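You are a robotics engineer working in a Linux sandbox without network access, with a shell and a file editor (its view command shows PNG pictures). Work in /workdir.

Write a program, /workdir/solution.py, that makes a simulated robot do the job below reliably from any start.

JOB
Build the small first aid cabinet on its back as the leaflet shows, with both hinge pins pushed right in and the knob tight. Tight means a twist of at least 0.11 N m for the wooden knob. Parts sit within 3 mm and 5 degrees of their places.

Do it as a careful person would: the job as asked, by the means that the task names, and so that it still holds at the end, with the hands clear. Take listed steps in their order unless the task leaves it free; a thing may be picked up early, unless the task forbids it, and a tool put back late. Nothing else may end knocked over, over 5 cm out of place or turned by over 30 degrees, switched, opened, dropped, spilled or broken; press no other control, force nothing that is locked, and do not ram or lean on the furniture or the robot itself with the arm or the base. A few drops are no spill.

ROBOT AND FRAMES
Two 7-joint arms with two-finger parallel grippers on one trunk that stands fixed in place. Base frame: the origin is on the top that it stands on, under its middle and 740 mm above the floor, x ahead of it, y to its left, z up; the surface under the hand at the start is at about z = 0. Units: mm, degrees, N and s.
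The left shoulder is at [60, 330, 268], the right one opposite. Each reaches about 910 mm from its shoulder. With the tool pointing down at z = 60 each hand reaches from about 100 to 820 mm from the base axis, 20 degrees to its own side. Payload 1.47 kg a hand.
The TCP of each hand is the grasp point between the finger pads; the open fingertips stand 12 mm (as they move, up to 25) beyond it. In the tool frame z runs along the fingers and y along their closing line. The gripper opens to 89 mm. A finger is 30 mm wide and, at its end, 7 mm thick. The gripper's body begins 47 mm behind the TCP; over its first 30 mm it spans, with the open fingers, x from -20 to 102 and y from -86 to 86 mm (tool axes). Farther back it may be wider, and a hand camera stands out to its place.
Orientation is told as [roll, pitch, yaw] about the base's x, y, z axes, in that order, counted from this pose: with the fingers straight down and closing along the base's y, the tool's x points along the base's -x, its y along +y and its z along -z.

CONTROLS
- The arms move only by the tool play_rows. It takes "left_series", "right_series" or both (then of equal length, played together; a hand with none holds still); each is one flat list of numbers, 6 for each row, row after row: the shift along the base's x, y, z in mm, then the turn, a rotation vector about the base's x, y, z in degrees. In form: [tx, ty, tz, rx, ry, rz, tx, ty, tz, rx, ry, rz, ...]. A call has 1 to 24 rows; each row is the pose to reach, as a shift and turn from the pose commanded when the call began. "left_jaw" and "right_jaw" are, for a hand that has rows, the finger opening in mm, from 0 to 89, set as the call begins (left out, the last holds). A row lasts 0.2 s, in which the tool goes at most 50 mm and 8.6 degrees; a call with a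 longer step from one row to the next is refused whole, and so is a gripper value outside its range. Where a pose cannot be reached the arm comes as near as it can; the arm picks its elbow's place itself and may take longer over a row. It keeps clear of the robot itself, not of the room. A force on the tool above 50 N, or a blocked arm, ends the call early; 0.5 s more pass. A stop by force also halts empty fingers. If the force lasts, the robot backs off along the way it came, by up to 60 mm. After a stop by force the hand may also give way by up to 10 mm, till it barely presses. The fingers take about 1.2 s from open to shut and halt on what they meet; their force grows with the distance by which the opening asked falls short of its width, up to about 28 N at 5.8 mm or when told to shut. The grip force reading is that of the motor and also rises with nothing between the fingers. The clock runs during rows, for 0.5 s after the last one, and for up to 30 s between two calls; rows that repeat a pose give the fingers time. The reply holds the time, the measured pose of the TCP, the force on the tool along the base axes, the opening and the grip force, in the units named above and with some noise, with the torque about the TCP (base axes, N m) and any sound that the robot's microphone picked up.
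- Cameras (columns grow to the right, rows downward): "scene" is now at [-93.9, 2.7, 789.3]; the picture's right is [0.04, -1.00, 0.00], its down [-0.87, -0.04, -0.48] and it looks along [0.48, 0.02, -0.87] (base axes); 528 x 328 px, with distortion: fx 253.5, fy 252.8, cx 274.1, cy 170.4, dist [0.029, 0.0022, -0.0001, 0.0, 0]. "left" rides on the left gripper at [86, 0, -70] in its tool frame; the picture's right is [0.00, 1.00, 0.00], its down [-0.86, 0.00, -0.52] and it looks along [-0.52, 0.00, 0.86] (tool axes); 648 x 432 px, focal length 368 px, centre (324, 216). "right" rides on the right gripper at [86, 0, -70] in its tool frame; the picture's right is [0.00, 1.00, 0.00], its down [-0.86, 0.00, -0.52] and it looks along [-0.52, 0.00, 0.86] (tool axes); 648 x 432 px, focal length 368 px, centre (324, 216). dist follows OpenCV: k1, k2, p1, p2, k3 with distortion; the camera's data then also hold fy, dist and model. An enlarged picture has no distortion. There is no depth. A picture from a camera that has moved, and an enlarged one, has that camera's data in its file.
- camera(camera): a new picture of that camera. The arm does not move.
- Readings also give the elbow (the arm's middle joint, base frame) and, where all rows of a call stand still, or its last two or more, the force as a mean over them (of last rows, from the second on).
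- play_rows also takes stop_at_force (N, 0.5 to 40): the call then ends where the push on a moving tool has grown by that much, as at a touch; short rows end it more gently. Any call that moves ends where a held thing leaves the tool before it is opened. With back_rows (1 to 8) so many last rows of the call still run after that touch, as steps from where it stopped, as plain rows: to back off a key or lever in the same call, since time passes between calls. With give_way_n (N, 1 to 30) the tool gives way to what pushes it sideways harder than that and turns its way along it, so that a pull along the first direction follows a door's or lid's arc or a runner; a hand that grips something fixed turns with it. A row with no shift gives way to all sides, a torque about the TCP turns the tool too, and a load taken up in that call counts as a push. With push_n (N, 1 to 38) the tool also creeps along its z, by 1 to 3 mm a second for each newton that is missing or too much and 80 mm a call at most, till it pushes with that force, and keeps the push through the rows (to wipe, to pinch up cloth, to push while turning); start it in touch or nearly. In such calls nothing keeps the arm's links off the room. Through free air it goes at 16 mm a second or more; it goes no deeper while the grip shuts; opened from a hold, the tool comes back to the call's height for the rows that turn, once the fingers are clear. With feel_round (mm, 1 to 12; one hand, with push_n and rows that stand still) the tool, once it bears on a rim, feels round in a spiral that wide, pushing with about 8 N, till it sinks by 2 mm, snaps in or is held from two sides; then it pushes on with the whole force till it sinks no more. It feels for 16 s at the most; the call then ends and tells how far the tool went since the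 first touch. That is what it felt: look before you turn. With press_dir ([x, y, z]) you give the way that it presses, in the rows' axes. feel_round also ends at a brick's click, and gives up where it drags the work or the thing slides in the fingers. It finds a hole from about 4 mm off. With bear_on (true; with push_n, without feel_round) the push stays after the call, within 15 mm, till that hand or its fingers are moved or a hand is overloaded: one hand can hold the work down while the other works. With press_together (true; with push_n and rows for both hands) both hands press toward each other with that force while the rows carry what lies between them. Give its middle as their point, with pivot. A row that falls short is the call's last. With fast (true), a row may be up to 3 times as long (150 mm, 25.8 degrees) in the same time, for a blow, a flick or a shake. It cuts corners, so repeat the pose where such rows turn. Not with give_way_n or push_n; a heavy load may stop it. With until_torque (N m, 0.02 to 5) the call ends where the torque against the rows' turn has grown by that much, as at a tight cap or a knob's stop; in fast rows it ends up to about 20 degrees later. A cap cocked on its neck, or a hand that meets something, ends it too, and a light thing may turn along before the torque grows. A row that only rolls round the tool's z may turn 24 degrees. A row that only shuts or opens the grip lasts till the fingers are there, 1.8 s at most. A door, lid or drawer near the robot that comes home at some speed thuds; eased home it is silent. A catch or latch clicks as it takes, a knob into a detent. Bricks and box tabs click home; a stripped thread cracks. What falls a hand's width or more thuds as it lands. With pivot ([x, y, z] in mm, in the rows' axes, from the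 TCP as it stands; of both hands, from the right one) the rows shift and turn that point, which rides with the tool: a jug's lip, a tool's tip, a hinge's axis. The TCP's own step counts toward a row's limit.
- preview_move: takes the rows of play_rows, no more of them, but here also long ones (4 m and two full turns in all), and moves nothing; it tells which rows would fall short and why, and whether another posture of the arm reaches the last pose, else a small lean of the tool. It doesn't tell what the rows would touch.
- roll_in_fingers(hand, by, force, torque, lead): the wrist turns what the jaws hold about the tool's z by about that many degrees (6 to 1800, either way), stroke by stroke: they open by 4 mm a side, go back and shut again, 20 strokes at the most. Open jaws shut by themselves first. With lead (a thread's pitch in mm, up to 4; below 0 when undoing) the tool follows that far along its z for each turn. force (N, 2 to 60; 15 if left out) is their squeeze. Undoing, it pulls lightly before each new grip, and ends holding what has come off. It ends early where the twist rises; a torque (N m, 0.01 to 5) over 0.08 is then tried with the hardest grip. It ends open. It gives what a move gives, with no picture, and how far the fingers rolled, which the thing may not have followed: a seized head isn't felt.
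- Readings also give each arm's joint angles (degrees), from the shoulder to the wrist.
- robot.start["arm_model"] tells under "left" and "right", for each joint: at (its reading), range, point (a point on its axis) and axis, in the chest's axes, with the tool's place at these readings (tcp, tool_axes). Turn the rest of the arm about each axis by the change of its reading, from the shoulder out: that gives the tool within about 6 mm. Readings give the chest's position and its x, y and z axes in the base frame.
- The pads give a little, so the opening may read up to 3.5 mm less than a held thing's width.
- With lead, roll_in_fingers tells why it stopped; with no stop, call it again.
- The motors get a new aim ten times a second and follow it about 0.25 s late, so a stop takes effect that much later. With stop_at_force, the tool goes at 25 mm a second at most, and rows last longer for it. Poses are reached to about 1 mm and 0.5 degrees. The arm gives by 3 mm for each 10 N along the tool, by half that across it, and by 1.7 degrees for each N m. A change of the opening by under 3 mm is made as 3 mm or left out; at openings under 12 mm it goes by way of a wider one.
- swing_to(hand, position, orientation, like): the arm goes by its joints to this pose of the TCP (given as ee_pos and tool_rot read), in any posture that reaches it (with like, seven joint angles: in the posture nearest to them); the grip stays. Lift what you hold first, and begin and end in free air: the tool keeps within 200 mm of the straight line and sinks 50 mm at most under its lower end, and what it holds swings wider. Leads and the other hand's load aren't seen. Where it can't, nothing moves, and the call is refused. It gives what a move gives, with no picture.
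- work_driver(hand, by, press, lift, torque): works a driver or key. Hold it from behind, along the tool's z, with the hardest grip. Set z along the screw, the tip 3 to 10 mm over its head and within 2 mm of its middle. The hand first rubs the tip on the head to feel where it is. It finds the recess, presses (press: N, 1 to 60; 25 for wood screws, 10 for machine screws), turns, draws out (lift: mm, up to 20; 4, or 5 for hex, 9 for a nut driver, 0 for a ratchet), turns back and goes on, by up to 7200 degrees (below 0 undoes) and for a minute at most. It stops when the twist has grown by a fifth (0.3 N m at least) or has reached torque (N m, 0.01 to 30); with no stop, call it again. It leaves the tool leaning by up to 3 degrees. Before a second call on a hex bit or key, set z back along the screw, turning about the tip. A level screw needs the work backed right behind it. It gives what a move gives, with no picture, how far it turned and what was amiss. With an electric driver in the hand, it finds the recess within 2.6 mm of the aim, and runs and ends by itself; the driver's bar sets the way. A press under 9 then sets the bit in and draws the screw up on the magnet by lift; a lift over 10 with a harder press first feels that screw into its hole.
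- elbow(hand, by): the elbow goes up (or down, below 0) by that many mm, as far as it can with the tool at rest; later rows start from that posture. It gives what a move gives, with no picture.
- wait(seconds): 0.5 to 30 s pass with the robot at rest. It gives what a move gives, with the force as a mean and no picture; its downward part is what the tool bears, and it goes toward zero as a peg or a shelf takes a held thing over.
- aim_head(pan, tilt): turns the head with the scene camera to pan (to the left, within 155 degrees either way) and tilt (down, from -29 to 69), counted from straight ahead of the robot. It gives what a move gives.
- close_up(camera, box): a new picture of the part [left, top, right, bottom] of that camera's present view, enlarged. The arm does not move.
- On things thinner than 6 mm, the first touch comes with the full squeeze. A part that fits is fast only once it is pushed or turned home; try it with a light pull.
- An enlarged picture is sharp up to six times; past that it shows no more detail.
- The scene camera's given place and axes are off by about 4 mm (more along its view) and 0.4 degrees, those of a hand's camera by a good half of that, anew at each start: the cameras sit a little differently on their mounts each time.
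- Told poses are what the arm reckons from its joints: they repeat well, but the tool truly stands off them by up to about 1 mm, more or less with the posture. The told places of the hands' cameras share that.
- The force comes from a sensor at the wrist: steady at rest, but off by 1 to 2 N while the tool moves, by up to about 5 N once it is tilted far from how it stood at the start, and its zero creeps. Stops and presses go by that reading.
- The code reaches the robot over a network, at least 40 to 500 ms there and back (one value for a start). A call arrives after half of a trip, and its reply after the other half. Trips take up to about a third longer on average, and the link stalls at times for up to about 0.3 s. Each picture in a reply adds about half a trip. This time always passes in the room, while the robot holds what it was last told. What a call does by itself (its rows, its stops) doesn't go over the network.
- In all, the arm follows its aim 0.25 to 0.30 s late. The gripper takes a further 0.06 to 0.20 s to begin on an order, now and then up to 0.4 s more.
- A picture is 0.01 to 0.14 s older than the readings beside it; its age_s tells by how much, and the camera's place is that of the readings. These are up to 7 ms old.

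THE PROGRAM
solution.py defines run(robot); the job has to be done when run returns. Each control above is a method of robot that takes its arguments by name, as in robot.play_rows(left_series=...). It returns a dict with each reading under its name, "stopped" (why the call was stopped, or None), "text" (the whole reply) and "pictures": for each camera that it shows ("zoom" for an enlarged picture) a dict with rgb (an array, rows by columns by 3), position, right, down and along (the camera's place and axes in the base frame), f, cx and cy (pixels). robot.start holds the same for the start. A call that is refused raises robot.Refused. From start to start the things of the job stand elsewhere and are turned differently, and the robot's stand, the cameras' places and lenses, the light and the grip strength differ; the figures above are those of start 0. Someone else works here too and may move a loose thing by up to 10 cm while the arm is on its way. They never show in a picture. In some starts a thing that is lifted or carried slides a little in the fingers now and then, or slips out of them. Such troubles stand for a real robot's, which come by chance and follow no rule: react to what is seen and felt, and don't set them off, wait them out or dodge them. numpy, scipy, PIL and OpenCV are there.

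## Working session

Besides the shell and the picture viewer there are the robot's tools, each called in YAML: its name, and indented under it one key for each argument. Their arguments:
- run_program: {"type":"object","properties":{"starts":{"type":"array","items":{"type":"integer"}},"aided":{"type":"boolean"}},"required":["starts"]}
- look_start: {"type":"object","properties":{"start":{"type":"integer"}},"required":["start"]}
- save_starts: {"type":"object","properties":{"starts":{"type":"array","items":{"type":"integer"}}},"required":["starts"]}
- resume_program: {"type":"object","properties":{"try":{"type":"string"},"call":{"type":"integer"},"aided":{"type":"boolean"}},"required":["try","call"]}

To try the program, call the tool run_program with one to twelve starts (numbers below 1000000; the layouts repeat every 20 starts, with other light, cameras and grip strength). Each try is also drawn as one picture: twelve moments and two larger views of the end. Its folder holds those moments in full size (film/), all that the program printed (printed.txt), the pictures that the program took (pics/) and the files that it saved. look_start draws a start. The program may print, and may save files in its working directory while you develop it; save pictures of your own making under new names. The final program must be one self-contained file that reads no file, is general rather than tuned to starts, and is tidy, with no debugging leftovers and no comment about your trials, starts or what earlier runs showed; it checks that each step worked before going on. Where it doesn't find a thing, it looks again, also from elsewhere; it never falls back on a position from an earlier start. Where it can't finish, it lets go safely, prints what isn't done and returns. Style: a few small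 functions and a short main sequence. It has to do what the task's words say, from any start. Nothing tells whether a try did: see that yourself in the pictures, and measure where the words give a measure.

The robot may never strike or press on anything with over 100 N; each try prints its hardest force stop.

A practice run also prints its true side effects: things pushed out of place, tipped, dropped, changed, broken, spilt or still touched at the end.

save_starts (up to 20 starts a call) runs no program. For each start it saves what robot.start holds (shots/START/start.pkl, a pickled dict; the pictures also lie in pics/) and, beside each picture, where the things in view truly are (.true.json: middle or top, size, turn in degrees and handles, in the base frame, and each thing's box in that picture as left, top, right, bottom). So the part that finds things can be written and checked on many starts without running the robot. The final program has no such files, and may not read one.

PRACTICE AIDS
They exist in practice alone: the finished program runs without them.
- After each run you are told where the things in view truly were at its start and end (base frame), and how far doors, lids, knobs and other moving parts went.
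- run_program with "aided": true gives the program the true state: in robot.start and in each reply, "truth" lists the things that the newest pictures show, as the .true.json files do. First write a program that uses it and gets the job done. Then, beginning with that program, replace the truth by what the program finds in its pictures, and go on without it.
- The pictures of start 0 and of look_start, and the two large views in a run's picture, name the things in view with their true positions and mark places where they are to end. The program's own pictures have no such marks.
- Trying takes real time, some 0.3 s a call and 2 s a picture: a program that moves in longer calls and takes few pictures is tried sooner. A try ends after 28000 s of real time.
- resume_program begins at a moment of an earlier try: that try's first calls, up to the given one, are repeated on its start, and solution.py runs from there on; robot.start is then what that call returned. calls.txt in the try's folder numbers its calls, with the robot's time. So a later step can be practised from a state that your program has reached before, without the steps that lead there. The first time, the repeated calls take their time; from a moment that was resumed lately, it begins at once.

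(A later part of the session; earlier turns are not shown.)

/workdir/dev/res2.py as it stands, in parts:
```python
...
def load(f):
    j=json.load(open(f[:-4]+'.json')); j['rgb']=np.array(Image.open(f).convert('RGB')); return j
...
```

```bash
cd /workdir/dev; cat v.py | head -30; python3 - <<'E'
import pickle,numpy as np
D=pickle.load(open('/workdir/runs/073_start405/dump.pkl','rb'))
last=None
for i,p in enumerate(D['pics']):
    if not 110<i<200: continue
    t=[(np.round(x['centre']).astype(int).tolist(),x['yaw'],x['tilt']) for x in (p['truth'] or []) if x['name']=='hinge pin' and x['centre'][1]>-400]
    c=[(np.round(x['centre'][:2]).astype(int).tolist(),x['yaw']) for x in (p['truth'] or []) if x['name'] in('cabinet back panel','glazed cabinet door')]
    if t and t!=last: print(i,p['t'],p['part'] and 'held',t,c); last=t
E
```

```text
from rv import *
# v.py run:start:n ... [k]
ims=[]; k=float(os.environ.get('K',1))
for a in sys.argv[1:]:
    run,s,n=a.split(':'); P,D=loadr(int(run),s); n=int(n); p=P[n]
    im=Image.fromarray(p.rgb.astype(np.uint8)).resize((int(648*k),int(432*k)),Image.BICUBIC)
    if not os.environ.get('RAW'):
      for f in D['fits']:
        if f['n']==n: im=overlay(p,shape_of(D,f),f['T'],f['screens'],k=k,im=im)
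    ImageDraw.Draw(im).text((5,5),a,fill='yellow'); ims.append(im)
mont(ims,int(os.environ.get('C',3)))
112 1115.5 held [([288, -103, 119], -90.0, 17)] [([384, -7], -89.0), ([377, -8], -89.0)]
113 1123.2 held [([288, -174, 76], -90.0, 17)] [([384, -7], -89.0), ([377, -8], -89.0)]
114 1124.8 held [([288, -169, 77], -90.0, 17)] [([384, -7], -89.0), ([377, -8], -89.0)]
115 1126.4 held [([288, -164, 76], -90.0, 18)] [([384, -7], -89.0), ([377, -7], -90.0)]
116 1128.0 held [([288, -159, 75], -90.0, 18)] [([384, -7], -89.0), ([377, -8], -89.0)]
117 1129.5 held [([289, -155, 75], -90.0, 19)] [([384, -7], -89.0), ([377, -7], -89.0)]
118 1131.2 held [([288, -150, 75], -90.0, 20)] [([384, -7], -89.0), ([377, -7], -90.0)]
119 1132.7 held [([288, -145, 75], -90.0, 20)] [([383, -7], -89.0), ([378, -7], -90.0)]
120 1134.3 held [([288, -139, 75], -90.0, 20)] [([383, -7], -90.0), ([378, -6], -90.0)]
121 1143.4 None [([320, -233, 5], 119.0, 159)] [([383, -7], -90.0), ([376, -7], -90.0)]
129 1247.0 held [([287, -101, 127], -89.0, 158)] [([383, -7], -90.0), ([376, -7], -90.0)]
130 1254.7 held [([287, -174, 85], -89.0, 158)] [([383, -7], -90.0), ([377, -7], -90.0)]
131 1256.0 held [([287, -174, 84], -89.0, 158)] [([383, -7], -90.0), ([376, -6], -90.0)]
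132 1264.6 held [([287, -101, 126], -90.0, 158)] [([383, -7], -90.0), ([376, -6], -90.0)]
133 1272.1 held [([286, -173, 87], -90.0, 158)] [([383, -6], -90.0), ([376, -6], -90.0)]
135 1282.1 held [([287, -100, 126], -90.0, 158)] [([383, -6], -90.0), ([376, -6], -90.0)]
136 1289.8 held [([286, -171, 83], -90.0, 158)] [([383, -6], -90.0), ([376, -6], -90.0)]
137 1291.4 held [([286, -166, 82], -90.0, 159)] [([383, -6], -90.0), ([376, -6], -90.0)]
138 1293.1 held [([287, -161, 82], -90.0, 159)] [([383, -6], -90.0), ([376, -6], -90.0)]
139 1294.8 held [([286, -157, 82], -90.0, 159)] [([383, -6], -90.0), ([376, -6], -90.0)]
141 1305.3 held [([287, -100, 126], -90.0, 159)] [([383, -6], -90.0), ([376, -6], -90.0)]
142 1312.9 held [([287, -172, 85], -90.0, 159)] [([383, -6], -90.0), ([376, -6], -90.0)]
143 1314.2 held [([287, -172, 84], -90.0, 159)] [([383, -5], -90.0), ([376, -5], -90.0)]
144 1322.8 held [([285, -99, 126], -90.0, 159)] [([383, -5], -90.0), ([376, -5], -90.0)]
145 1330.4 held [([283, -171, 85], -90.0, 159)] [([383, -5], -90.0), ([375, -5], -90.0)]
147 1340.3 held [([285, -98, 126], -91.0, 159)] [([383, -5], -90.0), ([375, -5], -90.0)]
148 1347.7 held [([284, -168, 89], -91.0, 159)] [([383, -5], -90.0), ([375, -5], -90.0)]
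149 1349.3 held [([284, -164, 90], -90.0, 159)] [([383, -5], -90.0), ([375, -5], -90.0)]
150 1350.9 held [([284, -159, 90], -90.0, 159)] [([383, -5], -90.0), ([375, -5], -90.0)]
151 1352.5 held [([284, -154, 91], -90.0, 158)] [([383, -5], -90.0), ([375, -5], -90.0)]
152 1354.1 held [([284, -149, 91], -90.0, 157)] [([383, -5], -90.0), ([375, -5], -90.0)]
153 1355.7 held [([284, -147, 93], -90.0, 156)] [([383, -5], -90.0), ([375, -5], -90.0)]
154 1357.2 held [([283, -142, 93], -90.0, 156)] [([383, -5], -90.0), ([375, -5], -90.0)]
155 1359.0 held [([283, -138, 94], -90.0, 156)] [([383, -5], -90.0), ([375, -5], -90.0)]
156 1368.3 None [([255, -109, 5], -66.0, 83)] [([383, -5], -90.0), ([375, -5], -90.0)]
171 1514.0 held [([283, -99, 126], -90.0, 0), ([255, -109, 5], -66.0, 83)] [([383, -5], -90.0), ([375, -5], -90.0)]
172 1521.6 held [([283, -169, 85], -91.0, 1), ([255, -109, 5], -66.0, 83)] [([383, -5], -90.0), ([375, -5], -90.0)]
173 1523.2 held [([284, -163, 84], -91.0, 0), ([255, -109, 5], -66.0, 83)] [([383, -5], -90.0), ([375, -5], -90.0)]
174 1524.8 held [([283, -159, 84], -91.0, 0), ([255, -109, 5], -66.0, 83)] [([383, -5], -90.0), ([375, -5], -91.0)]
175 1526.4 held [([284, -154, 84], -91.0, 0), ([255, -109, 5], -66.0, 83)] [([383, -5], -90.0), ([375, -5], -91.0)]
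176 1528.0 held [([284, -149, 84], -91.0, 0), ([255, -109, 5], -66.0, 83)] [([383, -5], -90.0), ([375, -5], -91.0)]
177 1529.6 held [([284, -144, 84], -91.0, 0), ([255, -109, 5], -66.0, 83)] [([383, -5], -90.0), ([375, -5], -91.0)]
178 1531.2 held [([284, -139, 84], -91.0, 0), ([255, -109, 5], -66.0, 83)] [([383, -5], -90.0), ([375, -5], -91.0)]
179 1532.8 held [([284, -134, 84], -91.0, 0), ([255, -109, 5], -66.0, 83)] [([383, -5], -90.0), ([375, -5], -91.0)]
180 1543.0 None [([284, -134, 84], -90.0, 2), ([255, -109, 5], -66.0, 83)] [([383, -5], -90.0), ([375, -5], -91.0)]
182 1568.0 None [([284, -132, 84], -91.0, 3), ([255, -109, 5], -66.0, 83)] [([383, -5], -91.0), ([375, -5], -91.0)]
184 1581.9 None [([255, -109, 5], -66.0, 83)] [([383, -5], -91.0), ([375, -5], -91.0)]
192 1629.5 None [([284, -132, 84], -91.0, 3), ([255, -109, 5], -66.0, 83)] [([383, -5], -91.0), ([375, -5], -91.0)]
193 1635.2 None [([255, -109, 5], -66.0, 83)] [([383, -5], -91.0), ([375, -5], -91.0)]
194 1642.6 None [([284, -132, 84], -91.0, 3), ([255, -109, 5], -66.0, 83)] [([383, -5], -91.0), ([375, -5], -91.0)]
196 1667.8 None [([255, -109, 5], -66.0, 83)] [([383, -5], -91.0), ([375, -5], -91.0)]
```

```bash
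cd /workdir/dev; ./lg 73 415 470 800 | cut -c1-220 | head -120
```

```text
 471.6 l n=1 {'left_jaw': 22.0} goal [330.2 271.8 389.2 0. 21.4 90.] err [0.04 0. -0.09 0. -0. -0.] F [0.2 -1. 1.1] M [0.21 0.01 -0.02] w 22.0 q7 -103.2 
 475.6 l n=16 goal [309.69 343.41 190. 0. 0. -166.42] err [0.04 -0.62 -0.2 0. 0.1 -0.08] F [0. -0.1 0.5] M [0.04 0. 0.] w 22.0 q7 -25.3 
 478.9 l n=4 goal [309.69 343.41 119.99 0. 0. -166.42] err [-0.06 0.65 -0.09 0. 0. -0.08] F [0.1 -0.1 -0.1] M [0.02 0.03 0.] w 22.0 q7 0.0 
 478.9 PIC 56 left [309.9 342.8 119.9 0. 0. -166.5]
 478.9 FIT straddle SHELF pic 56 moved [-0.03 -0.35 -0.25 0. -0. -0.02] like 0.87 -> [290.19 339.07 70.74 0. -0. -166.45]
 480.7 l n=3 goal [290.19 339.07 109.74 0. -0. -166.45] err [-0.26 0.23 0.06 -0. 0. -0.05] F [-0.3 0.1 -0.2] M [0. -0.05 0.] w 22.0 q7 0.3 
 484.0 l n=12 touch=6 goal [290.5 338.9 54.8 0. 0. -166.5] err [0.58 -0.14 -0.5 -0. -0.1 -0.] F [0. 0.1 0.] M [0. -0.01 0.] w 22.0 q7 0.2 
 485.5 l n=1 {'left_jaw': 0.0} goal [290.19 339.07 54.74 0. -0. -166.45] err [-0.77 0.25 0.46 -0. -0.1 -0.05] F [-0.2 0.2 0.] M [-0.03 -0.03 -0.01] w 11.9 q7 0.2 
 487.7 l n=6 touch=15 goal [291. 339. 82.28 0. -0.1 -166.5] err [0.58 -0.14 -0.18 -0. -0. 0.] F [-0.2 0. -0.8] M [0.01 -0.03 0.] w 11.9 q7 0.4 
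 487.7 PIC 57 left [290.4 339. 82.1 0. -0.1 -166.5]
 487.7 INHAND shelf 57 [-1.4 0.1 -28.6] tilt 0
 487.7 slide shelf -3.0
 494.4 l n=23 touch=4 goal [364.63 233.19 82.24 0. -0.1 -178.26] err [0.02 -0.52 0.36 -0. 0.2 0.36] F [0.4 0.3 -0.6] M [0.01 0.04 -0.01] w 11.9 q7 10.2 
 494.4 PIC 58 left [364.6 233.7 82.6 0. 0.1 -177.9]
 494.4 INHAND shelf 58 [9. 0.3 -49.1] tilt 10
 494.4 SLID shelf 25.7
 497.0 l n=7 touch=15 goal [364.6 233.7 108.28 0. 0.1 -177.9] err [-0.01 -0.3 0.12 -0. -0. 0.1] F [-0.2 0.1 -0.6] M [0. -0.04 -0.01] w 11.9 q7 9.0 
 500.8 l n=1 {'left_jaw': 22.0} goal [386.1 201.5 108. 0. -0.1 178.3] err [-0.1 -0. 0. -0. 0. -0.1] F [-0.6 -0.2 0.] M [0.04 -0.08 -0.01] w 22.0 q7 11.7 
 500.8 TROUBLE the shelf slipped out of the fingers
 500.8 l n=8 touch=4 goal [388.25 199.52 107.96 0. -0.1 178.] err [2.12 -1.91 0.03 0. -0. 0.2] F [-0.6 -0.2 0.] M [0.04 -0.08 -0.01] w 22.0 q7 11.7 
 503.4 l n=3 goal [386.2 201.5 190. 0. -0.1 178.2] err [0.5 0.12 0.4 0.1 0.1 -0.] F [-0.6 0.2 0.6] M [-0.02 -0.1 -0.01] w 22.0 q7 9.3 
 508.4 l n=13 goal [310. 500. 300. 0. 0. 90.] err [0.2 -0.4 0.3 -0. 0.1 0.2] F [-0.2 -0.1 0.3] M [0.02 -0.03 0.] w 22.0 q7 -96.6 
 511.4 l n=3 goal [310. 500. 300. 0. 0. 90.] err [-0.3 -0.4 0. 0.1 -0. -0.2] F [-0.1 -0.1 0.1] M [0.02 -0.01 0.01] w 22.0 q7 -115.5 
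 513.6 l n=1 {'left_jaw': 89.0} goal [310.4 499.7 300. 0.1 0. 89.8] err [0.8 0.7 -0.2 -0. -0. -0.] F [-0.4 -0.1 0.3] M [0.03 -0.06 0.] w 88.7 q7 -115.6 
 517.6 l n=13 goal [381.08 5.8 395.94 0. 21. 90.] err [-0.61 0.28 0.48 -0.06 -0.1 -0.09] F [0.1 -0.4 1.3] M [0.12 0.01 -0.01] w 88.7 q7 -63.0 
 520.1 l n=3 goal [381.08 5.8 395.94 0. 21. 90.] err [-0.16 -0.82 -0.42 -0.1 -0.1 -0.] F [-0.2 -0.7 1.4] M [0.18 -0.03 0.] w 88.7 q7 -63.1 
 520.1 PIC 59 left [381.9 5.5 395.6 -0.1 20.9 90.]
 520.1 cand joined 59 0.83 [381. 23.9 78.1 0. -0. -91.9]
 520.1 cand joined 59 0.75 [381. 23.9 78.1 -0. 0. 88.]
 520.1 >> hunt left shelf
 525.9 l n=1 {'left_jaw': 89.0} goal [381.9 5.5 395.6 -0.1 20.9 90.] err [-0.04 -0. 0.09 -0. -0. -0.] F [-0.2 -0.6 1.3] M [0.16 -0.03 0.] w 88.7 q7 -63.1 
 528.7 l n=3 goal [385.03 100.98 362.4 0. 6. 90.] err [0.29 0.33 0.34 0.1 0.5 -0.] F [-0.2 -0.2 0.7] M [0.05 -0.03 0.] w 88.7 q7 -67.7 
 531.2 l n=3 goal [385.03 100.98 362.4 0. 6. 90.] err [0.01 0.43 0.11 -0.29 -0.1 -0.1] F [0. -0.3 0.6] M [0.07 -0.01 -0.01] w 88.7 q7 -67.4 
 531.2 PIC 60 left [384.6 101. 362.5 -0.3 5.9 89.9]
 536.5 l n=13 goal [485.87 201.23 362.4 0. 6. 180.] err [0.22 0.03 -0.48 0.18 -0.4 0.2] F [-0.6 -0.1 0.7] M [0.02 -0.07 0.] w 88.7 q7 11.1 
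 539.0 l n=3 goal [485.87 201.23 362.4 0. 6. 180.] err [-0.22 -0.17 -0.12 0.1 0.2 -0.] F [-0.3 0.2 0.3] M [-0.03 -0.05 -0.01] w 88.7 q7 10.8 
 539.0 PIC 61 left [486.1 201.4 362.3 0.1 6.2 180.]
 539.0 pinp SHELF 61 1.04 [307.6 317. 70. 0. 0. -178.4]
 539.0 pinp SHELF 61 1.04 [307.6 317. 70. 0. 0. -178.4]
 539.0 pinp SHELF 61 1.04 [307.6 317. 70. 0. 0. -178.4]
 539.0 pinp SHELF 61 0.76 [394.1 150.6 74.9 0.4 -0.9 178.9]
 539.0 pinp SHELF 61 0.72 [307.6 317. 70. 0. 0. 1.6]
 539.0 pinp SHELF 61 0.72 [307.6 317. 70. 0. 0. 1.6]
 539.0 HUNTED shelf [307.6 317. 70. 0. 0. -178.4] truth [([309.0, 316.0, 42.0], -89.0, 0)]
 539.0 >> take left shelf
 545.5 l n=1 {'left_jaw': 22.0} goal [486.1 201.4 362.3 0.1 6.2 180.] err [0.01 -0. -0.1 0. 0. -0.] F [-0.3 0.3 0.4] M [-0.04 -0.04 -0.01] w 21.5 q7 10.8 
 548.8 l n=7 goal [327.54 317.53 190. 0. 0. -178.38] err [-0.03 0.83 0. 0.2 0. 0.18] F [-0.4 0.3 0.3] M [-0.05 -0.06 0.] w 21.5 q7 -8.8 
 550.5 l n=4 goal [327.54 317.53 119. 0. 0. -178.38] err [0.43 -0.58 0.4 -0.4 0.1 0.18] F [-0.1 0. 0.] M [0.01 -0.02 0.] w 21.5 q7 -8.2 
 550.5 PIC 62 left [327.1 318.1 119.4 -0.4 0.1 -178.2]
 550.5 FIT straddle SHELF pic 62 moved [-0.48 0.46 0.08 0. -0.01 -0.16] like 0.96 -> [308.05 316.52 70.08 0. -0.01 -178.54]
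 552.3 l n=3 goal [308.05 316.52 109.08 0. -0.01 -178.54] err [-1.05 0.05 -0.18 0.1 -0.39 -0.16] F [0.2 -0.2 0.2] M [0.05 0.03 -0.01] w 21.5 q7 -9.2 
 555.7 l n=13 touch=6 goal [309.09 316.5 53.9 0.1 -0.4 -178.7] err [0.8 0.08 0.19 -0. -0. -0.] F [-0.3 0.5 -0.2] M [-0.06 -0.04 0.] w 21.5 q7 -8.8 
 557.3 l n=1 {'left_jaw': 0.0} goal [308.05 316.52 54.08 0. -0.01 -178.54] err [0.05 0.12 -0.28 0.1 0.01 -0.06] F [-0.4 0.1 0.] M [-0.01 -0.02 0.] w 11.9 q7 -9.0 
 560.5 l n=6 touch=15 goal [308. 316.43 81.85 0. 0.01 -178.6] err [-0.2 0.13 -0.25 0.1 0.09 -0.1] F [-0.1 0.3 -0.4] M [-0.04 -0.01 0.] w 11.9 q7 -9.0 
 560.5 PIC 63 left [308.2 316.3 81.6 0.1 0.1 -178.7]
 560.5 INHAND shelf 63 [-0.7 0.3 -27.9] tilt 0
 560.5 slide shelf -3.1
 567.8 l n=23 touch=4 goal [380.36 208.59 81.82 0.01 0.02 178.32] err [13.02 -19.03 1.08 -0.11 -0.02 0.58] F [-0.2 0.2 -0.5] M [-0.01 -0.03 0.] w 11.9 q7 10.7 STOP20 by as much as was asked; the commanded pose 
 567.8 PIC 64 left [367.9 228. 82.9 -0.1 0. 178.9]
 567.8 INHAND shelf 64 [-0.1 0. -28.2] tilt 0
 567.8 slide shelf -2.9
 569.4 l n=2 touch=15 goal [367.9 228. 86.9 -0.1 0. 178.9] err [0.6 -0.09 -0.7 0. -0.1 -0.] F [0. 0.2 -0.2] M [-0.01 0. -0.01] w 11.9 q7 10.6 
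 570.8 l n=7 touch=4 goal [386.94 198.82 85.85 0. 0.01 178.05] err [18.21 -25.27 -0.15 -0.1 -0.11 0.95] F [-0.3 -0.2 -0.9] M [0.05 -0.04 0.] w 11.9 q7 11.3 STOP3 by as much as was asked; the commanded pose now 
 570.8 PIC 65 left [369.6 224.7 85.7 -0.1 -0.1 179.]
 570.8 INHAND shelf 65 [-0.4 0.7 -28.] tilt 0
 570.8 slide shelf -2.8
 572.5 l n=2 touch=15 goal [369.6 224.7 89.7 -0.1 -0.1 179.] err [-0.2 -0. 0.6 -0. 0. -0.1] F [0. 0.3 -0.7] M [-0.04 0. -0.01] w 11.9 q7 11.0 
 574.6 l n=7 touch=4 goal [386.94 198.82 89.85 0. 0.01 178.05] err [4.66 -6.32 -0.65 -0.2 -0.11 -0.05] F [-0.1 0. -0.9] M [0.01 -0.02 -0.01] w 11.9 q7 14.1 STOP7 by as much as was asked; the commanded pose now 
 574.6 PIC 66 left [382.5 205.3 89.2 -0.2 -0.1 178.]
 574.6 INHAND shelf 66 [-0.5 0.3 -28.5] tilt 0
 574.6 slide shelf -2.7
 576.3 l n=2 touch=15 goal [382.5 205.3 93.2 -0.2 -0.1 178.] err [-0.2 -0.01 -0.3 0. -0. 0.] F [0.1 -0.1 -0.4] M [0.02 0.02 0.] w 11.9 q7 13.9 
 577.8 l n=3 touch=4 goal [386.94 198.82 93.85 0. 0.01 178.05] err [1.32 -2.44 -0.45 -0.5 -0.31 -0.25] F [0. 0.3 -0.5] M [0.02 0. -0.02] w 11.9 q7 14.9 STOP3 by as much as was asked; the commanded pose now lies
 577.8 PIC 67 left [385.7 201.3 93.4 -0.5 -0.3 177.8]
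 577.8 INHAND shelf 67 [-0.3 0.4 -27.7] tilt 1
 577.8 slide shelf -2.7
 579.5 l n=2 touch=15 goal [385.7 201.3 97.4 -0.5 -0.3 177.8] err [0.6 0.03 -0.3 0.1 -0. 0.1] F [0.2 0.1 -0.7] M [0. 0.03 0.] w 11.9 q7 14.6 
 580.7 l n=2 touch=4 goal [386.94 198.82 97.85 0. 0.01 178.05] err [-0.34 -0.59 0.55 0. 0.19 -0.15] F [0.1 0.3 -0.7] M [-0.04 0.01 0.] w 11.9 q7 14.3 
 580.7 PIC 68 left [387.3 199.4 98.4 0. 0.2 177.9]
 580.7 INHAND shelf 68 [-0.6 0.4 -28.7] tilt 0
 580.7 slide shelf -2.6
 585.2 l n=10 touch=4 goal [386.94 198.82 147.85 0. 0.01 178.05] err [0.51 0.84 0.05 -0. -0.31 -0.15] F [-0.3 0.2 -0.8] M [-0.01 -0.05 -0.01] w 11.9 q7 12.6 
 585.2 PIC 69 left [386.4 198. 147.9 0. -0.3 177.9]
 585.2 INHAND shelf 69 [-0.6 -0. -28.2] tilt 0
 585.2 slide shelf -2.6
 589.7 l n=10 touch=4 goal [385.27 149.85 147.85 0. 0.01 178.05] err [-0.33 0.04 -0.15 0. -0.21 0.35] F [0. 0. -0.6] M [0. 0. 0.] w 11.9 q7 20.5 
 589.7 PIC 70 left [385.6 149.8 147.7 0. -0.2 178.4]
 589.7 INHAND shelf 70 [-0.4 -0.2 -28.] tilt 0
 589.7 slide shelf -2.5
 596.7 l n=16 touch=4 goal [382.41 65.9 147.85 0. 0.01 178.05] err [0.11 0.2 0.55 0. 0.29 -0.05] F [-0.1 0.3 -0.5] M [-0.02 -0.01 -0.01] w 11.9 q7 34.6 
 596.7 PIC 71 left [382.3 65.7 148.4 0. 0.3 178.]
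 596.7 INHAND shelf 71 [-0.6 -0.3 -27.7] tilt 0
 596.7 slide shelf -2.6
 596.7 >> insert left
 598.1 l n=1 {'left_jaw': 0.0} goal [382.3 65.7 148.4 0. 0.3 178.] err [-0.09 -0.3 -0.1 -0. 0. 0.] F [-0.4 0.3 -0.6] M [-0.04 -0.05 -0.01] w 11.9 q7 34.6 
 600.0 l n=5 goal [404.34 65.23 156.42 0. 0.3 178.] err [0.07 -0.76 -0.61 -0. 0. 0.] F [-0.1 0.3 -0.6] M [-0.04 -0.03 -0.01] w 11.9 q7 34.6 
 600.0 PIC 72 left [404.3 66. 155.8 0. 0.3 178.]
 600.0 INHAND shelf 72 [-0.6 -0. -28.1] tilt 0
 600.0 FIT refit joined pic 72 moved [0.43 1.3 0.15 0.01 -0.01 -0.17] like 0.10 -> [382.32 23.44 12.29 0.01 -0.01 -92.12]
 600.0 offset shelf [-20.36 -5.34 35.95 -0. 0.29 0.12] touch_down
 602.2 l n=5 goal [383.67 61.42 155.8 0. 0.01 177.88] err [-0.04 0.42 0.3 0. -0.11 0.12] F [0.1 -0.1 -0.5] M [0.02 0.01 0.] w 11.9 q7 34.9 
 602.2 offset shelf [-0.07 0.42 36.25 0. -0.11 0.12] touch_down
 607.4 l n=23 touch=2 goal [383.7 61. 113.85 0. -0.1 178.] err [0.09 0.4 4.65 -0. -0.2 -0.1] F [0.1 0.4 0.5] M [0. 0.07 -0.02] w 11.9 q7 37.8 STOP22 by as much as was asked; the commanded pose now lies on the r
 607.4 offset shelf [-0.04 0.82 -1.35 0. -0.31 0.02] touch_down
 609.5 l n=10 touch=2 goal [383.82 65.42 113.5 0. 0.01 177.88] err [-0.57 -0.2 5.7 -0. 0.19 0.12] F [0.3 0. 0.3] M [0. 0.05 -0.01] w 11.9 q7 37.0 STOP6 by as much as was asked; the commanded pose now lies on th
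 609.5 offset shelf [-0.51 -0.2 0.7 -0. 0.19 0.12] probe
 611.8 l n=10 touch=2 goal [383.42 65.43 113.5 0. 0.01 177.88] err [0.53 -0.15 5.4 0. 0.09 -0.18] F [0.2 0.3 0.4] M [-0.01 0.08 -0.02] w 11.9 q7 36.7 STOP7 by as much as was asked; the commanded pose now lies o
 611.8 offset shelf [0.96 -0.15 0.4 0. 0.09 -0.18] probe
 614.0 l n=10 touch=2 goal [383.81 65.02 113.5 0. 0.01 177.88] err [-0.41 0.5 5.2 -0.1 -0.01 0.02] F [0.1 0.1 0.2] M [0.02 0.04 -0.01] w 11.9 q7 37.2 STOP7 by as much as was asked; the commanded pose now lies o
 614.0 offset shelf [-0.42 0.93 0.2 -0.1 -0.01 0.02] probe
 616.1 l n=9 touch=2 goal [383.61 65.22 113.5 0. 0.01 177.88] err [-0.08 -0.28 5.1 0. -0.11 0.02] F [0.4 0.5 0.3] M [-0.04 0.11 0.] w 11.9 q7 36.9 STOP7 by as much as was asked; the commanded pose now lies on t
 616.1 offset shelf [0.09 -0.08 0.1 0. -0.11 0.02] probe
 618.3 l n=9 touch=2 goal [383.21 65.04 113.5 0. 0.01 177.88] err [0.09 0.54 4.8 0. -0.11 0.02] F [0. 0.2 0.4] M [0.01 0.01 -0.01] w 11.9 q7 37.0 STOP7 by as much as was asked; the commanded pose now lies on th
 618.3 offset shelf [0.65 0.94 -0.2 0. -0.11 0.02] probe
 620.5 l n=9 touch=2 goal [385.01 65.17 113.5 0. 0.01 177.88] err [-0.18 -0.33 5.4 0. 0.29 -0.08] F [-0.2 0. 0.] M [0.06 0.01 -0.01] w 11.9 q7 37.0 STOP7 by as much as was asked; the commanded pose now lies on 
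 620.5 offset shelf [-1.29 -0.13 0.4 0. 0.29 -0.08] probe
 622.7 l n=9 touch=2 goal [383.65 66.22 113.5 0. 0.01 177.88] err [0.54 0.14 4.5 -0. -0.21 -0.08] F [-0.1 0. 0.3] M [0.01 0.06 0.] w 11.9 q7 36.6 STOP7 by as much as was asked; the commanded pose now lies on th
 622.7 offset shelf [0.68 -0.66 -0.5 -0. -0.21 -0.08] probe
 624.9 l n=9 touch=2 goal [383.61 65.03 113.5 0. 0.01 177.88] err [-0.1 0.02 5.2 -0. 0.19 0.02] F [-0.1 0.1 0.3] M [0. 0.05 -0.01] w 11.9 q7 37.0 STOP7 by as much as was asked; the commanded pose now lies on th
 624.9 offset shelf [0.16 0.42 0.2 -0. 0.19 0.02] probe
```

```bash
cd /workdir/dev; wc p*.py; grep -n "^def \|^class \|^    def " p3_hands.py p4_job.py
```

```text
   72   246  1798 p0_head.py
  130   944  6506 p1_shapes.py
  193  1340 10076 p2_vision.py
  183  1103  8958 p3_hands.py
  674  4428 33146 p4_job.py
   16    64  1024 pins.py
   20    89  1325 pk.py
 1288  8214 62833 total
p3_hands.py:9:def finger_reach(opening):
p3_hands.py:14:def hull(opening):
p3_hands.py:23:class Hand:
p3_hands.py:26:    def __init__(self, robot, name, leaflet):
p3_hands.py:34:    def read(self, key):
p3_hands.py:37:    def now(self):
p3_hands.py:40:    def gap(self, goal):
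p3_hands.py:44:    def outward(self, T):
p3_hands.py:48:    def twist(self, T):
p3_hands.py:53:    def between(self, start, goal, share):
p3_hands.py:62:    def line(self, start, goal, stride, turn=7.0):
p3_hands.py:67:    def route(self, goal):
p3_hands.py:71:    def series(self, poses):
p3_hands.py:79:    def room(self, poses, opening):
p3_hands.py:84:    def reaches(self, opening, goal, *further):
p3_hands.py:95:    def play(self, poses, **options):
p3_hands.py:106:    def move(self, goal, stride=40.0, settle=2):
p3_hands.py:114:    def push(self, shift, force, stride=5.0):
p3_hands.py:120:    def peck(self, start, shift, force, stride=1.5):
p3_hands.py:126:    def shift_load(self, goal, stride=40.0):
p3_hands.py:129:    def offset(self, target):
p3_hands.py:133:    def raise_elbow(self):
p3_hands.py:138:    def travel(self, goal):
p3_hands.py:144:    def park(self):
p3_hands.py:157:    def grip(self, opening, at=None):
p3_hands.py:161:    def let_go(self):
p3_hands.py:166:    def look(self):
p3_hands.py:173:    def light_across_fingers(self, heights):
p3_hands.py:179:    def viewpoint(self, target, away, yaw, tilt=10.0):
p4_job.py:6:class Part:
p4_job.py:26:def lookouts(hand, point, away, skip=0, tilt=10):
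p4_job.py:37:def in_view(shape, T, pic):
p4_job.py:41:def sightings(shape, height, pic, sure):
p4_job.py:48:def mistaken(part, T, pics):
p4_job.py:53:def find(hand, cabinet, part, count, skip):
p4_job.py:65:def glimpses(part, pic, screens):
p4_job.py:76:def settled(T):
p4_job.py:82:def toppled(T):
p4_job.py:86:def pinpoint(shape, T, pics, screens):
p4_job.py:88:    def second(U):
p4_job.py:103:def either_way_up(part, T, pics):
p4_job.py:110:def hunt(hand, cabinet, part, spot, skip):
p4_job.py:124:class Cabinet:
p4_job.py:127:    def __init__(self):
p4_job.py:130:    def covers(self, points):
p4_job.py:136:    def clearance(self, T):
p4_job.py:140:    def screens(self):
p4_job.py:143:    def includes(self, shape, T):
p4_job.py:149:    def locate(self, hand):
p4_job.py:160:    def refit(self, hand, pic, spread=(3, 3, 0.2, 0.05, 0.05, 1)):
p4_job.py:170:def calibrate(hand, cabinet):
p4_job.py:193:def hand_points():
p4_job.py:202:def grasp_at(part, turn, pitch=0, roll=0):
p4_job.py:208:def way(leaflet, cabinet, part, T, goal):
p4_job.py:222:def straddle(hand, cabinet, part, T, grasp):
p4_job.py:237:def take(hand, cabinet, part, T, grasp):
p4_job.py:248:def slide_of_board(hand):
p4_job.py:257:def carry(hand, corners):
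p4_job.py:276:def feasible(hand, cabinet, part, path):
p4_job.py:283:def manners(hands, cabinet, part, T, place, aside):
p4_job.py:299:def fetch(hands, cabinet, part, T, place, aside=np.eye(4)):
p4_job.py:313:def rake(hands, cabinet, part, T):
p4_job.py:327:def put_back(hand):
p4_job.py:341:def line_up(hand, cabinet):
p4_job.py:349:def touch_down(hand, rest, force=2):
p4_job.py:357:def probe(hand, mouth, tries=35):
p4_job.py:371:def insert(hand, cabinet, place):
p4_job.py:388:def check(hand, cabinet, part, place):
p4_job.py:404:def fit_board(hands, cabinet, part, place, T):
p4_job.py:412:def fit_door(hands, cabinet, part, place, T):
p4_job.py:414:    def hinged(x, lift, ajar=14, slant=0):
p4_job.py:436:def feed(hand, cabinet, place):
p4_job.py:446:def start_pin(hand, cabinet, place):
p4_job.py:463:def gap_in_brass(pic, T):
p4_job.py:472:def pin_gap(hand, cabinet, place):
p4_job.py:483:def seat_pin(hand, cabinet, place):
p4_job.py:501:def fit_pin(hands, cabinet, part, place, T):
p4_job.py:512:def stand_up(hand, cabinet, part, T):
p4_job.py:528:def fit_knob(hands, cabinet, part, place, T):
p4_job.py:554:def measure_door(hand, cabinet):
p4_job.py:565:def straighten_door(hand, cabinet, slack):
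p4_job.py:607:def persist(hands, action, attempts=10):
p4_job.py:620:def look_for(hand, cabinet, part, place, count, attempt):
p4_job.py:638:def add(hands, cabinet, step, count, attempt):
p4_job.py:648:def true_up(hand, cabinet, attempt):
p4_job.py:656:def run(robot):
```

```bash
cd /workdir/dev; sed -n 1,345p p4_job.py
```

```text
# ---------------------------------------------------------------- finding things

@dataclass
class Part:
    name: str
    shape: Shape
    area: tuple            # where the search begins, at the height of the waiting part's origin
    sure: float            # the likeness that counts as found
    width: float           # between the fingers
    grasp: tuple           # the grasp point's x and z from the origin, along the hand's axes
    depth: float           # how far it goes into its place
    gates: list            # the (x, y, z, yaw) from the back panel that its way leads through; it turns at the last
    alike: tuple = (0,)    # turns that leave it the same
    first: object = None   # where it was first seen
    last: object = None    # where it was last held or missed, as long as it is not built in


LOOSE, TOPPLED, ANYHOW = (4, 4, 0.3, 0.1, 0.05, 2), (1, 4, 4, 8, 1, 0.1), (8, 8, 15, 3, 10, 5)
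FLOORS = 0, 12, 18, 78, 90
LOOKOUTS = [(0, 0, 90), (0, 0, 180), (0, -110, 90), (0, 110, 90), (0, 0, 260), (110, 0, 180), (-80, 0, 135),
            (80, -160, 135), (80, 160, 135), (0, -220, 180), (0, 220, 180)]


def lookouts(hand, point, away, skip=0, tilt=10):
    """Yields pictures of the surroundings of a point, from one side after the other."""
    hand.grip(89)
    for x, y, yaw in np.roll(LOOKOUTS, -skip, axis=0):
        view = hand.viewpoint(np.add(point, (x, y, 0)), away, yaw, tilt)
        with suppress(Blocked):
            if hand.reaches(89, view):
                hand.travel(view)
                yield hand.look()


def in_view(shape, T, pic):
    return pic.shows(apply(T, shape.seen_from(np.array([0, 0, 400.0]))[:, :3])).mean() > 0.8


def sightings(shape, height, pic, sure):
    """The level poses at a given height at which a picture shows the whole shape, the surest first."""
    fits = sorted((max((fit(shape, guess @ pose(yaw=turn), [pic], LOOSE) for turn in (0, 180)), key=lambda f: f[1])
                   for guess in search(shape, height, pic)), key=lambda f: -f[1])
    return [level(T) for T, like in fits if like > max(sure, 0.8 * fits[0][1]) and in_view(shape, T, pic)]


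def mistaken(part, T, pics):
    """Whether what passes for an end board is as low as a shelf in the stand."""
    return part.shape is END_BOARD and abs(fit(END_BOARD, T, pics, (4, 4, 10, 0.1, 0.05, 2))[0][2, 3] - 71) < 3.5


def find(hand, cabinet, part, count, skip):
    """The pose of a waiting part, if one is seen; of several the outermost, but of shelves the foremost."""
    found = []
    for pic in lookouts(hand, part.area, min(280 + np.ptp(part.shape.blocks[..., 0]), 420), skip):
        found += [T for T in sightings(part.shape, part.area[2], pic, part.sure)
                  if not cabinet.covers(T[:3, 3] * (1, 1, 0)) and not mistaken(part, T, [pic])
                  and all(distance(T, other[:3, 3]) > 10 for other in found)]
        if len(found) >= count:
            break
    return (min if part.shape is SHELF else max)(found[:count], key=cabinet.clearance, default=None)


def glimpses(part, pic, screens):
    """The likeliest poses, aslant or not and at any height, at which one picture shows a part."""
    lies = [np.eye(4), pose(yaw=180)]
    if part.shape is KNOB:
        lies[1:] = [pose(z=12) @ UPENDED, *(pose(0, 0, -14, yaw, 80) @ pose(z=10) for yaw in range(0, 360, 30))]
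    fits = [fit(part.shape, guess @ lie, [pic], ANYHOW, screens, 6) for floor in (0, 20, 45, 70, 90)
            for guess in search(part.shape, floor - part.shape.blocks[:, 0, 2].min(), pic, count=4) for lie in lies]
    return [T for T, like in sorted(fits, key=lambda f: -f[1])[:20]
            if like > 0.7 * part.sure and in_view(part.shape, T, pic)]


def settled(T):
    """The nearest pose in which a part can rest: level, or like a toppled knob."""
    heading, tilt = np.degrees([np.arctan2(T[1, 2], T[0, 2]), np.arccos(np.clip(T[2, 2], -1, 1))])
    return level(T) if tilt < 35 else pose(*T[:3, 3], heading, min((69, 90, 180), key=lambda rest: abs(rest - tilt)))


def toppled(T):
    return T[2, 2] < 0.7


def pinpoint(shape, T, pics, screens):
    """The pose near T that suits several pictures, settled if that does nearly as well, and its runner-up likeness."""
    def second(U):
        return sorted(likeness(shape, U, pic, screens) for pic in pics)[-2]

    T, _ = fit(shape, T, pics, ANYHOW, screens, 10)
    rest = settled(T)
    spread = (4, 4, 4, 8, 0.05, 0.05) if toppled(rest) else (4, 4, 4, 0.05, 0.05, 2)
    rest = settled(fit(shape, rest, pics, spread, screens)[0])
    heights = np.subtract(FLOORS, shape.blocks[:, 0, 2].min())
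    for height in heights:
        if abs(rest[2, 3] - height) < 2.5 and not toppled(rest):
            rest[2, 3] = height
    T, like = max((T, second(T) * (shape is not KNOB)), (rest, second(rest) + 0.08), key=lambda f: f[1])
    return T if toppled(T) else pose(z=max(heights[0] - T[2, 3], 0)) @ T, like


def either_way_up(part, T, pics):
    """From above a knob has much the same outline upside down, but then the bore in its foot shows."""
    if part.shape is KNOB and not toppled(T) and max(fit(BORE, T, [pic], LOOSE, reach=3)[1] for pic in pics) > 0.8:
        return T @ UPENDED
    return T


def hunt(hand, cabinet, part, spot, skip):
    """The pose of a part that has strayed and may lie anyhow on anything near a spot, if two pictures agree on one."""
    screens, pics = cabinet.screens(), []
    for pic in lookouts(hand, (*spot[:2], 60), min(260 + np.ptp(part.shape.blocks[..., 0]), 420), skip, tilt=25):
        pics.append(pic)
        fits = [pinpoint(part.shape, T, pics, screens) for T in (glimpses(part, pic, screens) if pics[1:] else ())]
        sure = part.sure * np.interp(len(pics), (2, 4), (1.05, 0.85))
        fits = [(T, like) for T, like in fits if like > sure and distance(T, spot) < 300
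                and not cabinet.includes(part.shape, T) and not mistaken(part, T, pics)]
        if fits:
            return either_way_up(part, max(fits, key=lambda f: f[1] - distance(f[0], spot) / 1000)[0], pics)
    return None


class Cabinet:
    """What is built so far, and the pose of its back panel."""

    def __init__(self):
        self.parts, self.pose = [(PANEL, np.eye(4))], pose(350, 0, 12, -90)

    def covers(self, points):
        """Whether any of the points is in, under or within 4 mm of something that is built."""
        low, high = joined(self.parts).blocks.swapaxes(0, 1)
        p = apply(inv(self.pose), points).reshape(-1, 1, 3)
        return np.any(np.all(p < high + 4, -1) & np.all((p > low - 4)[..., :2], -1))

    def clearance(self, T):
        """How far a pose is from the back panel, seen from above."""
        return np.linalg.norm(np.maximum(abs(inv(self.pose) @ T)[:2, 3] - PANEL.blocks[0, 1, :2], 0))

    def screens(self):
        return [(self.pose, joined(self.parts).blocks)]

    def includes(self, shape, T):
        """Whether what passes for a shape at a pose is a piece of the cabinet."""
        low, high = joined(self.parts).blocks.swapaxes(0, 1)
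        p = apply(inv(self.pose) @ T, shape.blocks[0].mean(0))
        return np.any(np.all((low - 2 < p) & (p < high + 2), -1))

    def locate(self, hand):
        top = max(place[2, 3] for _, place in self.parts)
        shape = joined([(shape, pose(z=-top) @ place) for shape, place in self.parts])
        for pic in lookouts(hand, self.pose[:3, 3] + (0, 0, top), 420):
            poses = sightings(shape, self.pose[2, 3] + top, pic, 0.5)
            if poses:
                turn = 180 * (abs(wrap(yaw_of(poses[0]) - yaw_of(self.pose))) > 90)
                self.pose = poses[0] @ pose(z=-top, yaw=turn)
                return
        raise Trouble("the cabinet is not to be seen")

    def refit(self, hand, pic, spread=(3, 3, 0.2, 0.05, 0.05, 1)):
        """Brings the pose up to date from a close picture; tells whether that shows the cabinet."""
        load = [(hand.now() @ hand.held, hand.part.shape.blocks)] if hand.part else []
        T, _ = fit(joined(self.parts), self.pose, [pic], spread, load)
        shows = likeness(joined(self.parts), T, pic, load, np.max) > 0.25
        if shows:
            self.pose = pose(*T[:2, 3], self.pose[2, 3], yaw_of(T))
        return shows


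def calibrate(hand, cabinet):
    """Learns how the camera sits on the hand from pictures of the bare back panel."""
    cabinet.locate(hand)
    pics = []
    for x, y, away, yaw, tilt in [(-60, 0, 340, 45, 5), (70, 30, 300, 45, 25), (0, 60, 280, 130, 15),
                                  (-70, 0, 300, 180, 25), (70, -20, 330, 180, 10), (0, -50, 300, 240, 20)]:
        hand.move(hand.viewpoint(apply(cabinet.pose, (x * hand.side, y, 0)), away, yaw, tilt))
        pics.append(hand.look())
    error, T = fit_mount(PANEL, cabinet.pose, pics)
    if min(likeness(PANEL, T, pic) for pic in pics) < 0.6:
        raise Trouble("the pictures of the back panel disagree")
    hand.mount, cabinet.pose = hand.mount @ error, level(T)
    hand.grip(0)
    hand.move(hand.viewpoint(cabinet.pose[:3, 3], 200, 180))
    across, light = hand.light_across_fingers([-18])
    hand.mount = pose(y=-np.clip(across[~light[0]][[0, -1]].mean(), -3, 3)) @ hand.mount


# ---------------------------------------------------------------- taking and carrying things

LAST_LOOK, PITCHES = pose(-20, 0, 65), (0, 10, -10, 16, -16)


def hand_points():
    """Points on the outside of a hand that is ready to grip a rail."""
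    heights = np.r_[-21:35:4, 35:43, 60]
    widths = np.interp(heights, [-25, -18, 12, 16, 35, 42, 60], [18, 25, 25, 30, 46, 63, 56])
    flanks = [(x * (15 if z < 12 else 18), s * y, z)
              for x in (-1, 0, 1) for s in (-1, 1) for y, z in zip(widths, heights)]
    return flanks + list(itertools.product(range(-102, 0, 10), range(-40, 41, 10), [45]))


def grasp_at(part, turn, pitch=0, roll=0):
    """The hand's pose from the part's. It leans about the fingertips, which must keep off the table."""
    rise = np.sin(np.radians(np.abs([pitch, roll]))) @ (15, 11) * (part.shape in (RAIL, KNOB))
    return pose(part.grasp[0], 0, part.grasp[1] - 25 + rise, 0, pitch, roll) @ pose(z=25, yaw=turn)


def way(leaflet, cabinet, part, T, goal):
    """The corners of a low way: up from T, through the part's gates, round, and on to above the goal."""
    gates, corners = [leaflet.before(cabinet.pose @ pose(*gate)) for gate in part.gates], [T]
    if cabinet.covers(T[:3, 3] * (1, 1, 0)):
        gates = [pose(*gates[-1][:3, 3], yaw_of(T))]
    elif cabinet.covers(np.linspace(T[:3, 3], gates[0][:3, 3]) * (1, 1, 0)):
        del gates[:-1]
    for gate in gates:
        corners.append(gate @ pose(yaw=180 * (abs(wrap(yaw_of(gate) - yaw_of(corners[-1]))) > 90)))
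    corners[0] = pose(*T[:2, 3], max(gates[0][2, 3], T[2, 3] + 10), yaw_of(T))
    goal = cabinet.pose @ goal
    return corners + [pose(*spot[:2, 3], gates[-1][2, 3], yaw_of(goal)) for spot in (gates[-1], goal)]


def straddle(hand, cabinet, part, T, grasp):
    """Lowers the open fingers round a part after a last look; gives the pose at which that showed it."""
    hand.grip(part.width + 10)
    hand.travel(T @ grasp @ LAST_LOOK)
    pic, screens = hand.look(), cabinet.screens()
    T, like = fit(part.shape, T, [pic], TOPPLED if toppled(T) else LOOSE, screens)
    if like < 0.35 and likeness(part.shape, T, pic, screens, np.max) < 0.85:  # the short ends alone may be faint
        raise Trouble(f"the {part.name} is not where it was seen")
    hand.move(T @ grasp @ pose(z=55))
    hand.push(-55 * (T @ grasp)[:3, 2], 6)
    if hand.gap(T @ grasp) > 2.5:
        raise Blocked(f"the fingers met something beside the {part.name}")
    return T


def take(hand, cabinet, part, T, grasp):
    T = straddle(hand, cabinet, part, T, grasp)
    if abs(hand.grip(0, T @ grasp) - part.width) > 2:
        hand.grip(part.width + 10)
        part.last = T
        raise Trouble(f"the fingers missed the {part.name}")
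    held = inv(hand.now()) @ T
    hand.held = pose(held[0, 3], 0, held[2, 3], 180 * (held[1, 1] < 0), np.degrees(np.arctan2(-held[2, 0], held[2, 2])))
    hand.part = part


def slide_of_board(hand):
    """How far a board has slid down in the fingers: the lower it hangs, the narrower it looks between them."""
    heights = np.arange(-14, 12, 2)
    across, light = hand.light_across_fingers(heights)
    between = np.maximum.accumulate(~light, 1) & np.maximum.accumulate(~light[:, ::-1], 1)[:, ::-1]
    spans = np.ptp(across) * np.mean(light & between, 1) / (70 - heights)
    return min(hand.part.width / max(np.percentile(spans, 75), 0.01) - 70 + hand.held[2, 3], 40)


def carry(hand, corners):
    """Takes the load slowly through the corners, and higher if it is seen to have slid or meets something."""
    lift = 0
    for corner in corners:
        hand.raise_elbow()
        for _ in range(14):
            goal = pose(z=lift) @ corner @ inv(hand.held)
            if hand.gap(goal) < 2:
                break
            path = hand.line(hand.now(), goal, 6, 6)[:22]
            met = hand.play(path + path[-1:], stop_at_force=15 if corner is corners[0] else 4)
            slid = slide_of_board(hand) - lift if hand.held[2, 3] > 5 else 0
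            if met or slid > 5:
                hand.push((0, 0, max(slid, 4)), 15)
                lift += max(slid, 4)
        else:
            raise Trouble(f"the {hand.part.name} does not get through")


def feasible(hand, cabinet, part, path):
    """Whether a hand has room to grip a part at the first pose of a path, and gets along it."""
    opening = part.width + 10
    return (not cabinet.covers(apply(path[0], hand_points())) and hand.room([path[0] @ LAST_LOOK], opening) > ROOM
            and hand.reaches(opening, *path))


def manners(hands, cabinet, part, T, place, aside):
    """Yields the (hand, part's pose, grasp, turned place) by which a part can be brought:
    a deep grip, the nearer hand, upright and with the least twist first."""
    hands = sorted(hands, key=lambda hand: distance(T, hand.shoulder))
    rolls = (0, 8, -8) if part.shape is RAIL else (0,)
    rises = (0, 20) if part.grasp[1] < -5 else (0,)
    lies = [pose(*T[:3, 3], yaw) for yaw in (90, 50, 15)] if part.shape is KNOB else [T]
    for rise, roll, (hand, other), pitch, lie in itertools.product(rises, rolls, (hands, hands[::-1]), PITCHES, lies):
        other.park()
        ways = [(pose(z=rise) @ grasp_at(part, turn, pitch, roll), P, way(hand.leaflet, cabinet, part, lie, P @ aside))
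                for turn in (0, 180) for P in (place @ pose(yaw=same) for same in part.alike)]
        for grasp, P, corners in sorted(ways, key=lambda w: max(abs(hand.twist(U @ w[0])) for U in w[2])):
            if feasible(hand, cabinet, part, [U @ grasp for U in [lie, *corners]]):
                yield hand, lie, grasp, P


def fetch(hands, cabinet, part, T, place, aside=np.eye(4)):
    """Brings a part to above and aside of its place. Gives the hand, and the place turned as the part is held."""
    for hand, lie, grasp, P in itertools.islice(manners(hands, cabinet, part, T, place, aside), 8):
        with suppress(Blocked):
            take(hand, cabinet, part, lie, grasp)
        if hand.part:
            hand.way = way(hand.leaflet, cabinet, part, hand.now() @ hand.held, P @ aside)
            carry(hand, hand.way)
            return hand, P
    if part.shape is RAIL:
        rake(hands, cabinet, part, T)
    raise Trouble(f"no hand can bring the {part.name} from where it lies")


def rake(hands, cabinet, part, T):
    """Slides a rail away from the cabinet or the robot, with a hand that leans too far sideways to carry it."""
    for angle, stroke, (hand, other) in itertools.product((13, 17, 21, 25, 28), (35, 15), (hands, hands[::-1])):
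        other.park()
        for side, turn in itertools.product((1, -1), (0, 180)):
            grasp, shift = grasp_at(part, turn, roll=side * angle), -side * stroke * level(T)[:3, 1]
            end = pose(*shift) @ T @ grasp
            if feasible(hand, cabinet, part, [T @ grasp, end, pose(z=160) @ end]):
                with suppress(Blocked):
                    take(hand, cabinet, part, T, grasp)
                    hand.push(shift, 8)
                    return hand.let_go()


def put_back(hand):
    """Sets what the hand holds down, if it can where it came from."""
    with suppress(Trouble):
        if hand.part:
            load, back = hand.now() @ hand.held, hand.way[::-1]
            back = back[np.argmin([distance(load, U[:3, 3]) for U in back]):]
            carry(hand, [pose(z=max((back[0] - load)[2, 3], 0)) @ load, *back])
    if hand.part:
        hand.push((0, 0, 20 - hand.now()[2, 3]), 5)
        hand.let_go()


# ---------------------------------------------------------------- putting things in

def line_up(hand, cabinet):
    """Brings the cabinet's pose up to date with a look past the load, from a little behind."""
    hand.grip(0)
    hand.move(hand.now() @ pose(-22, 0, 8), stride=8)
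    if not cabinet.refit(hand, hand.look()):
```

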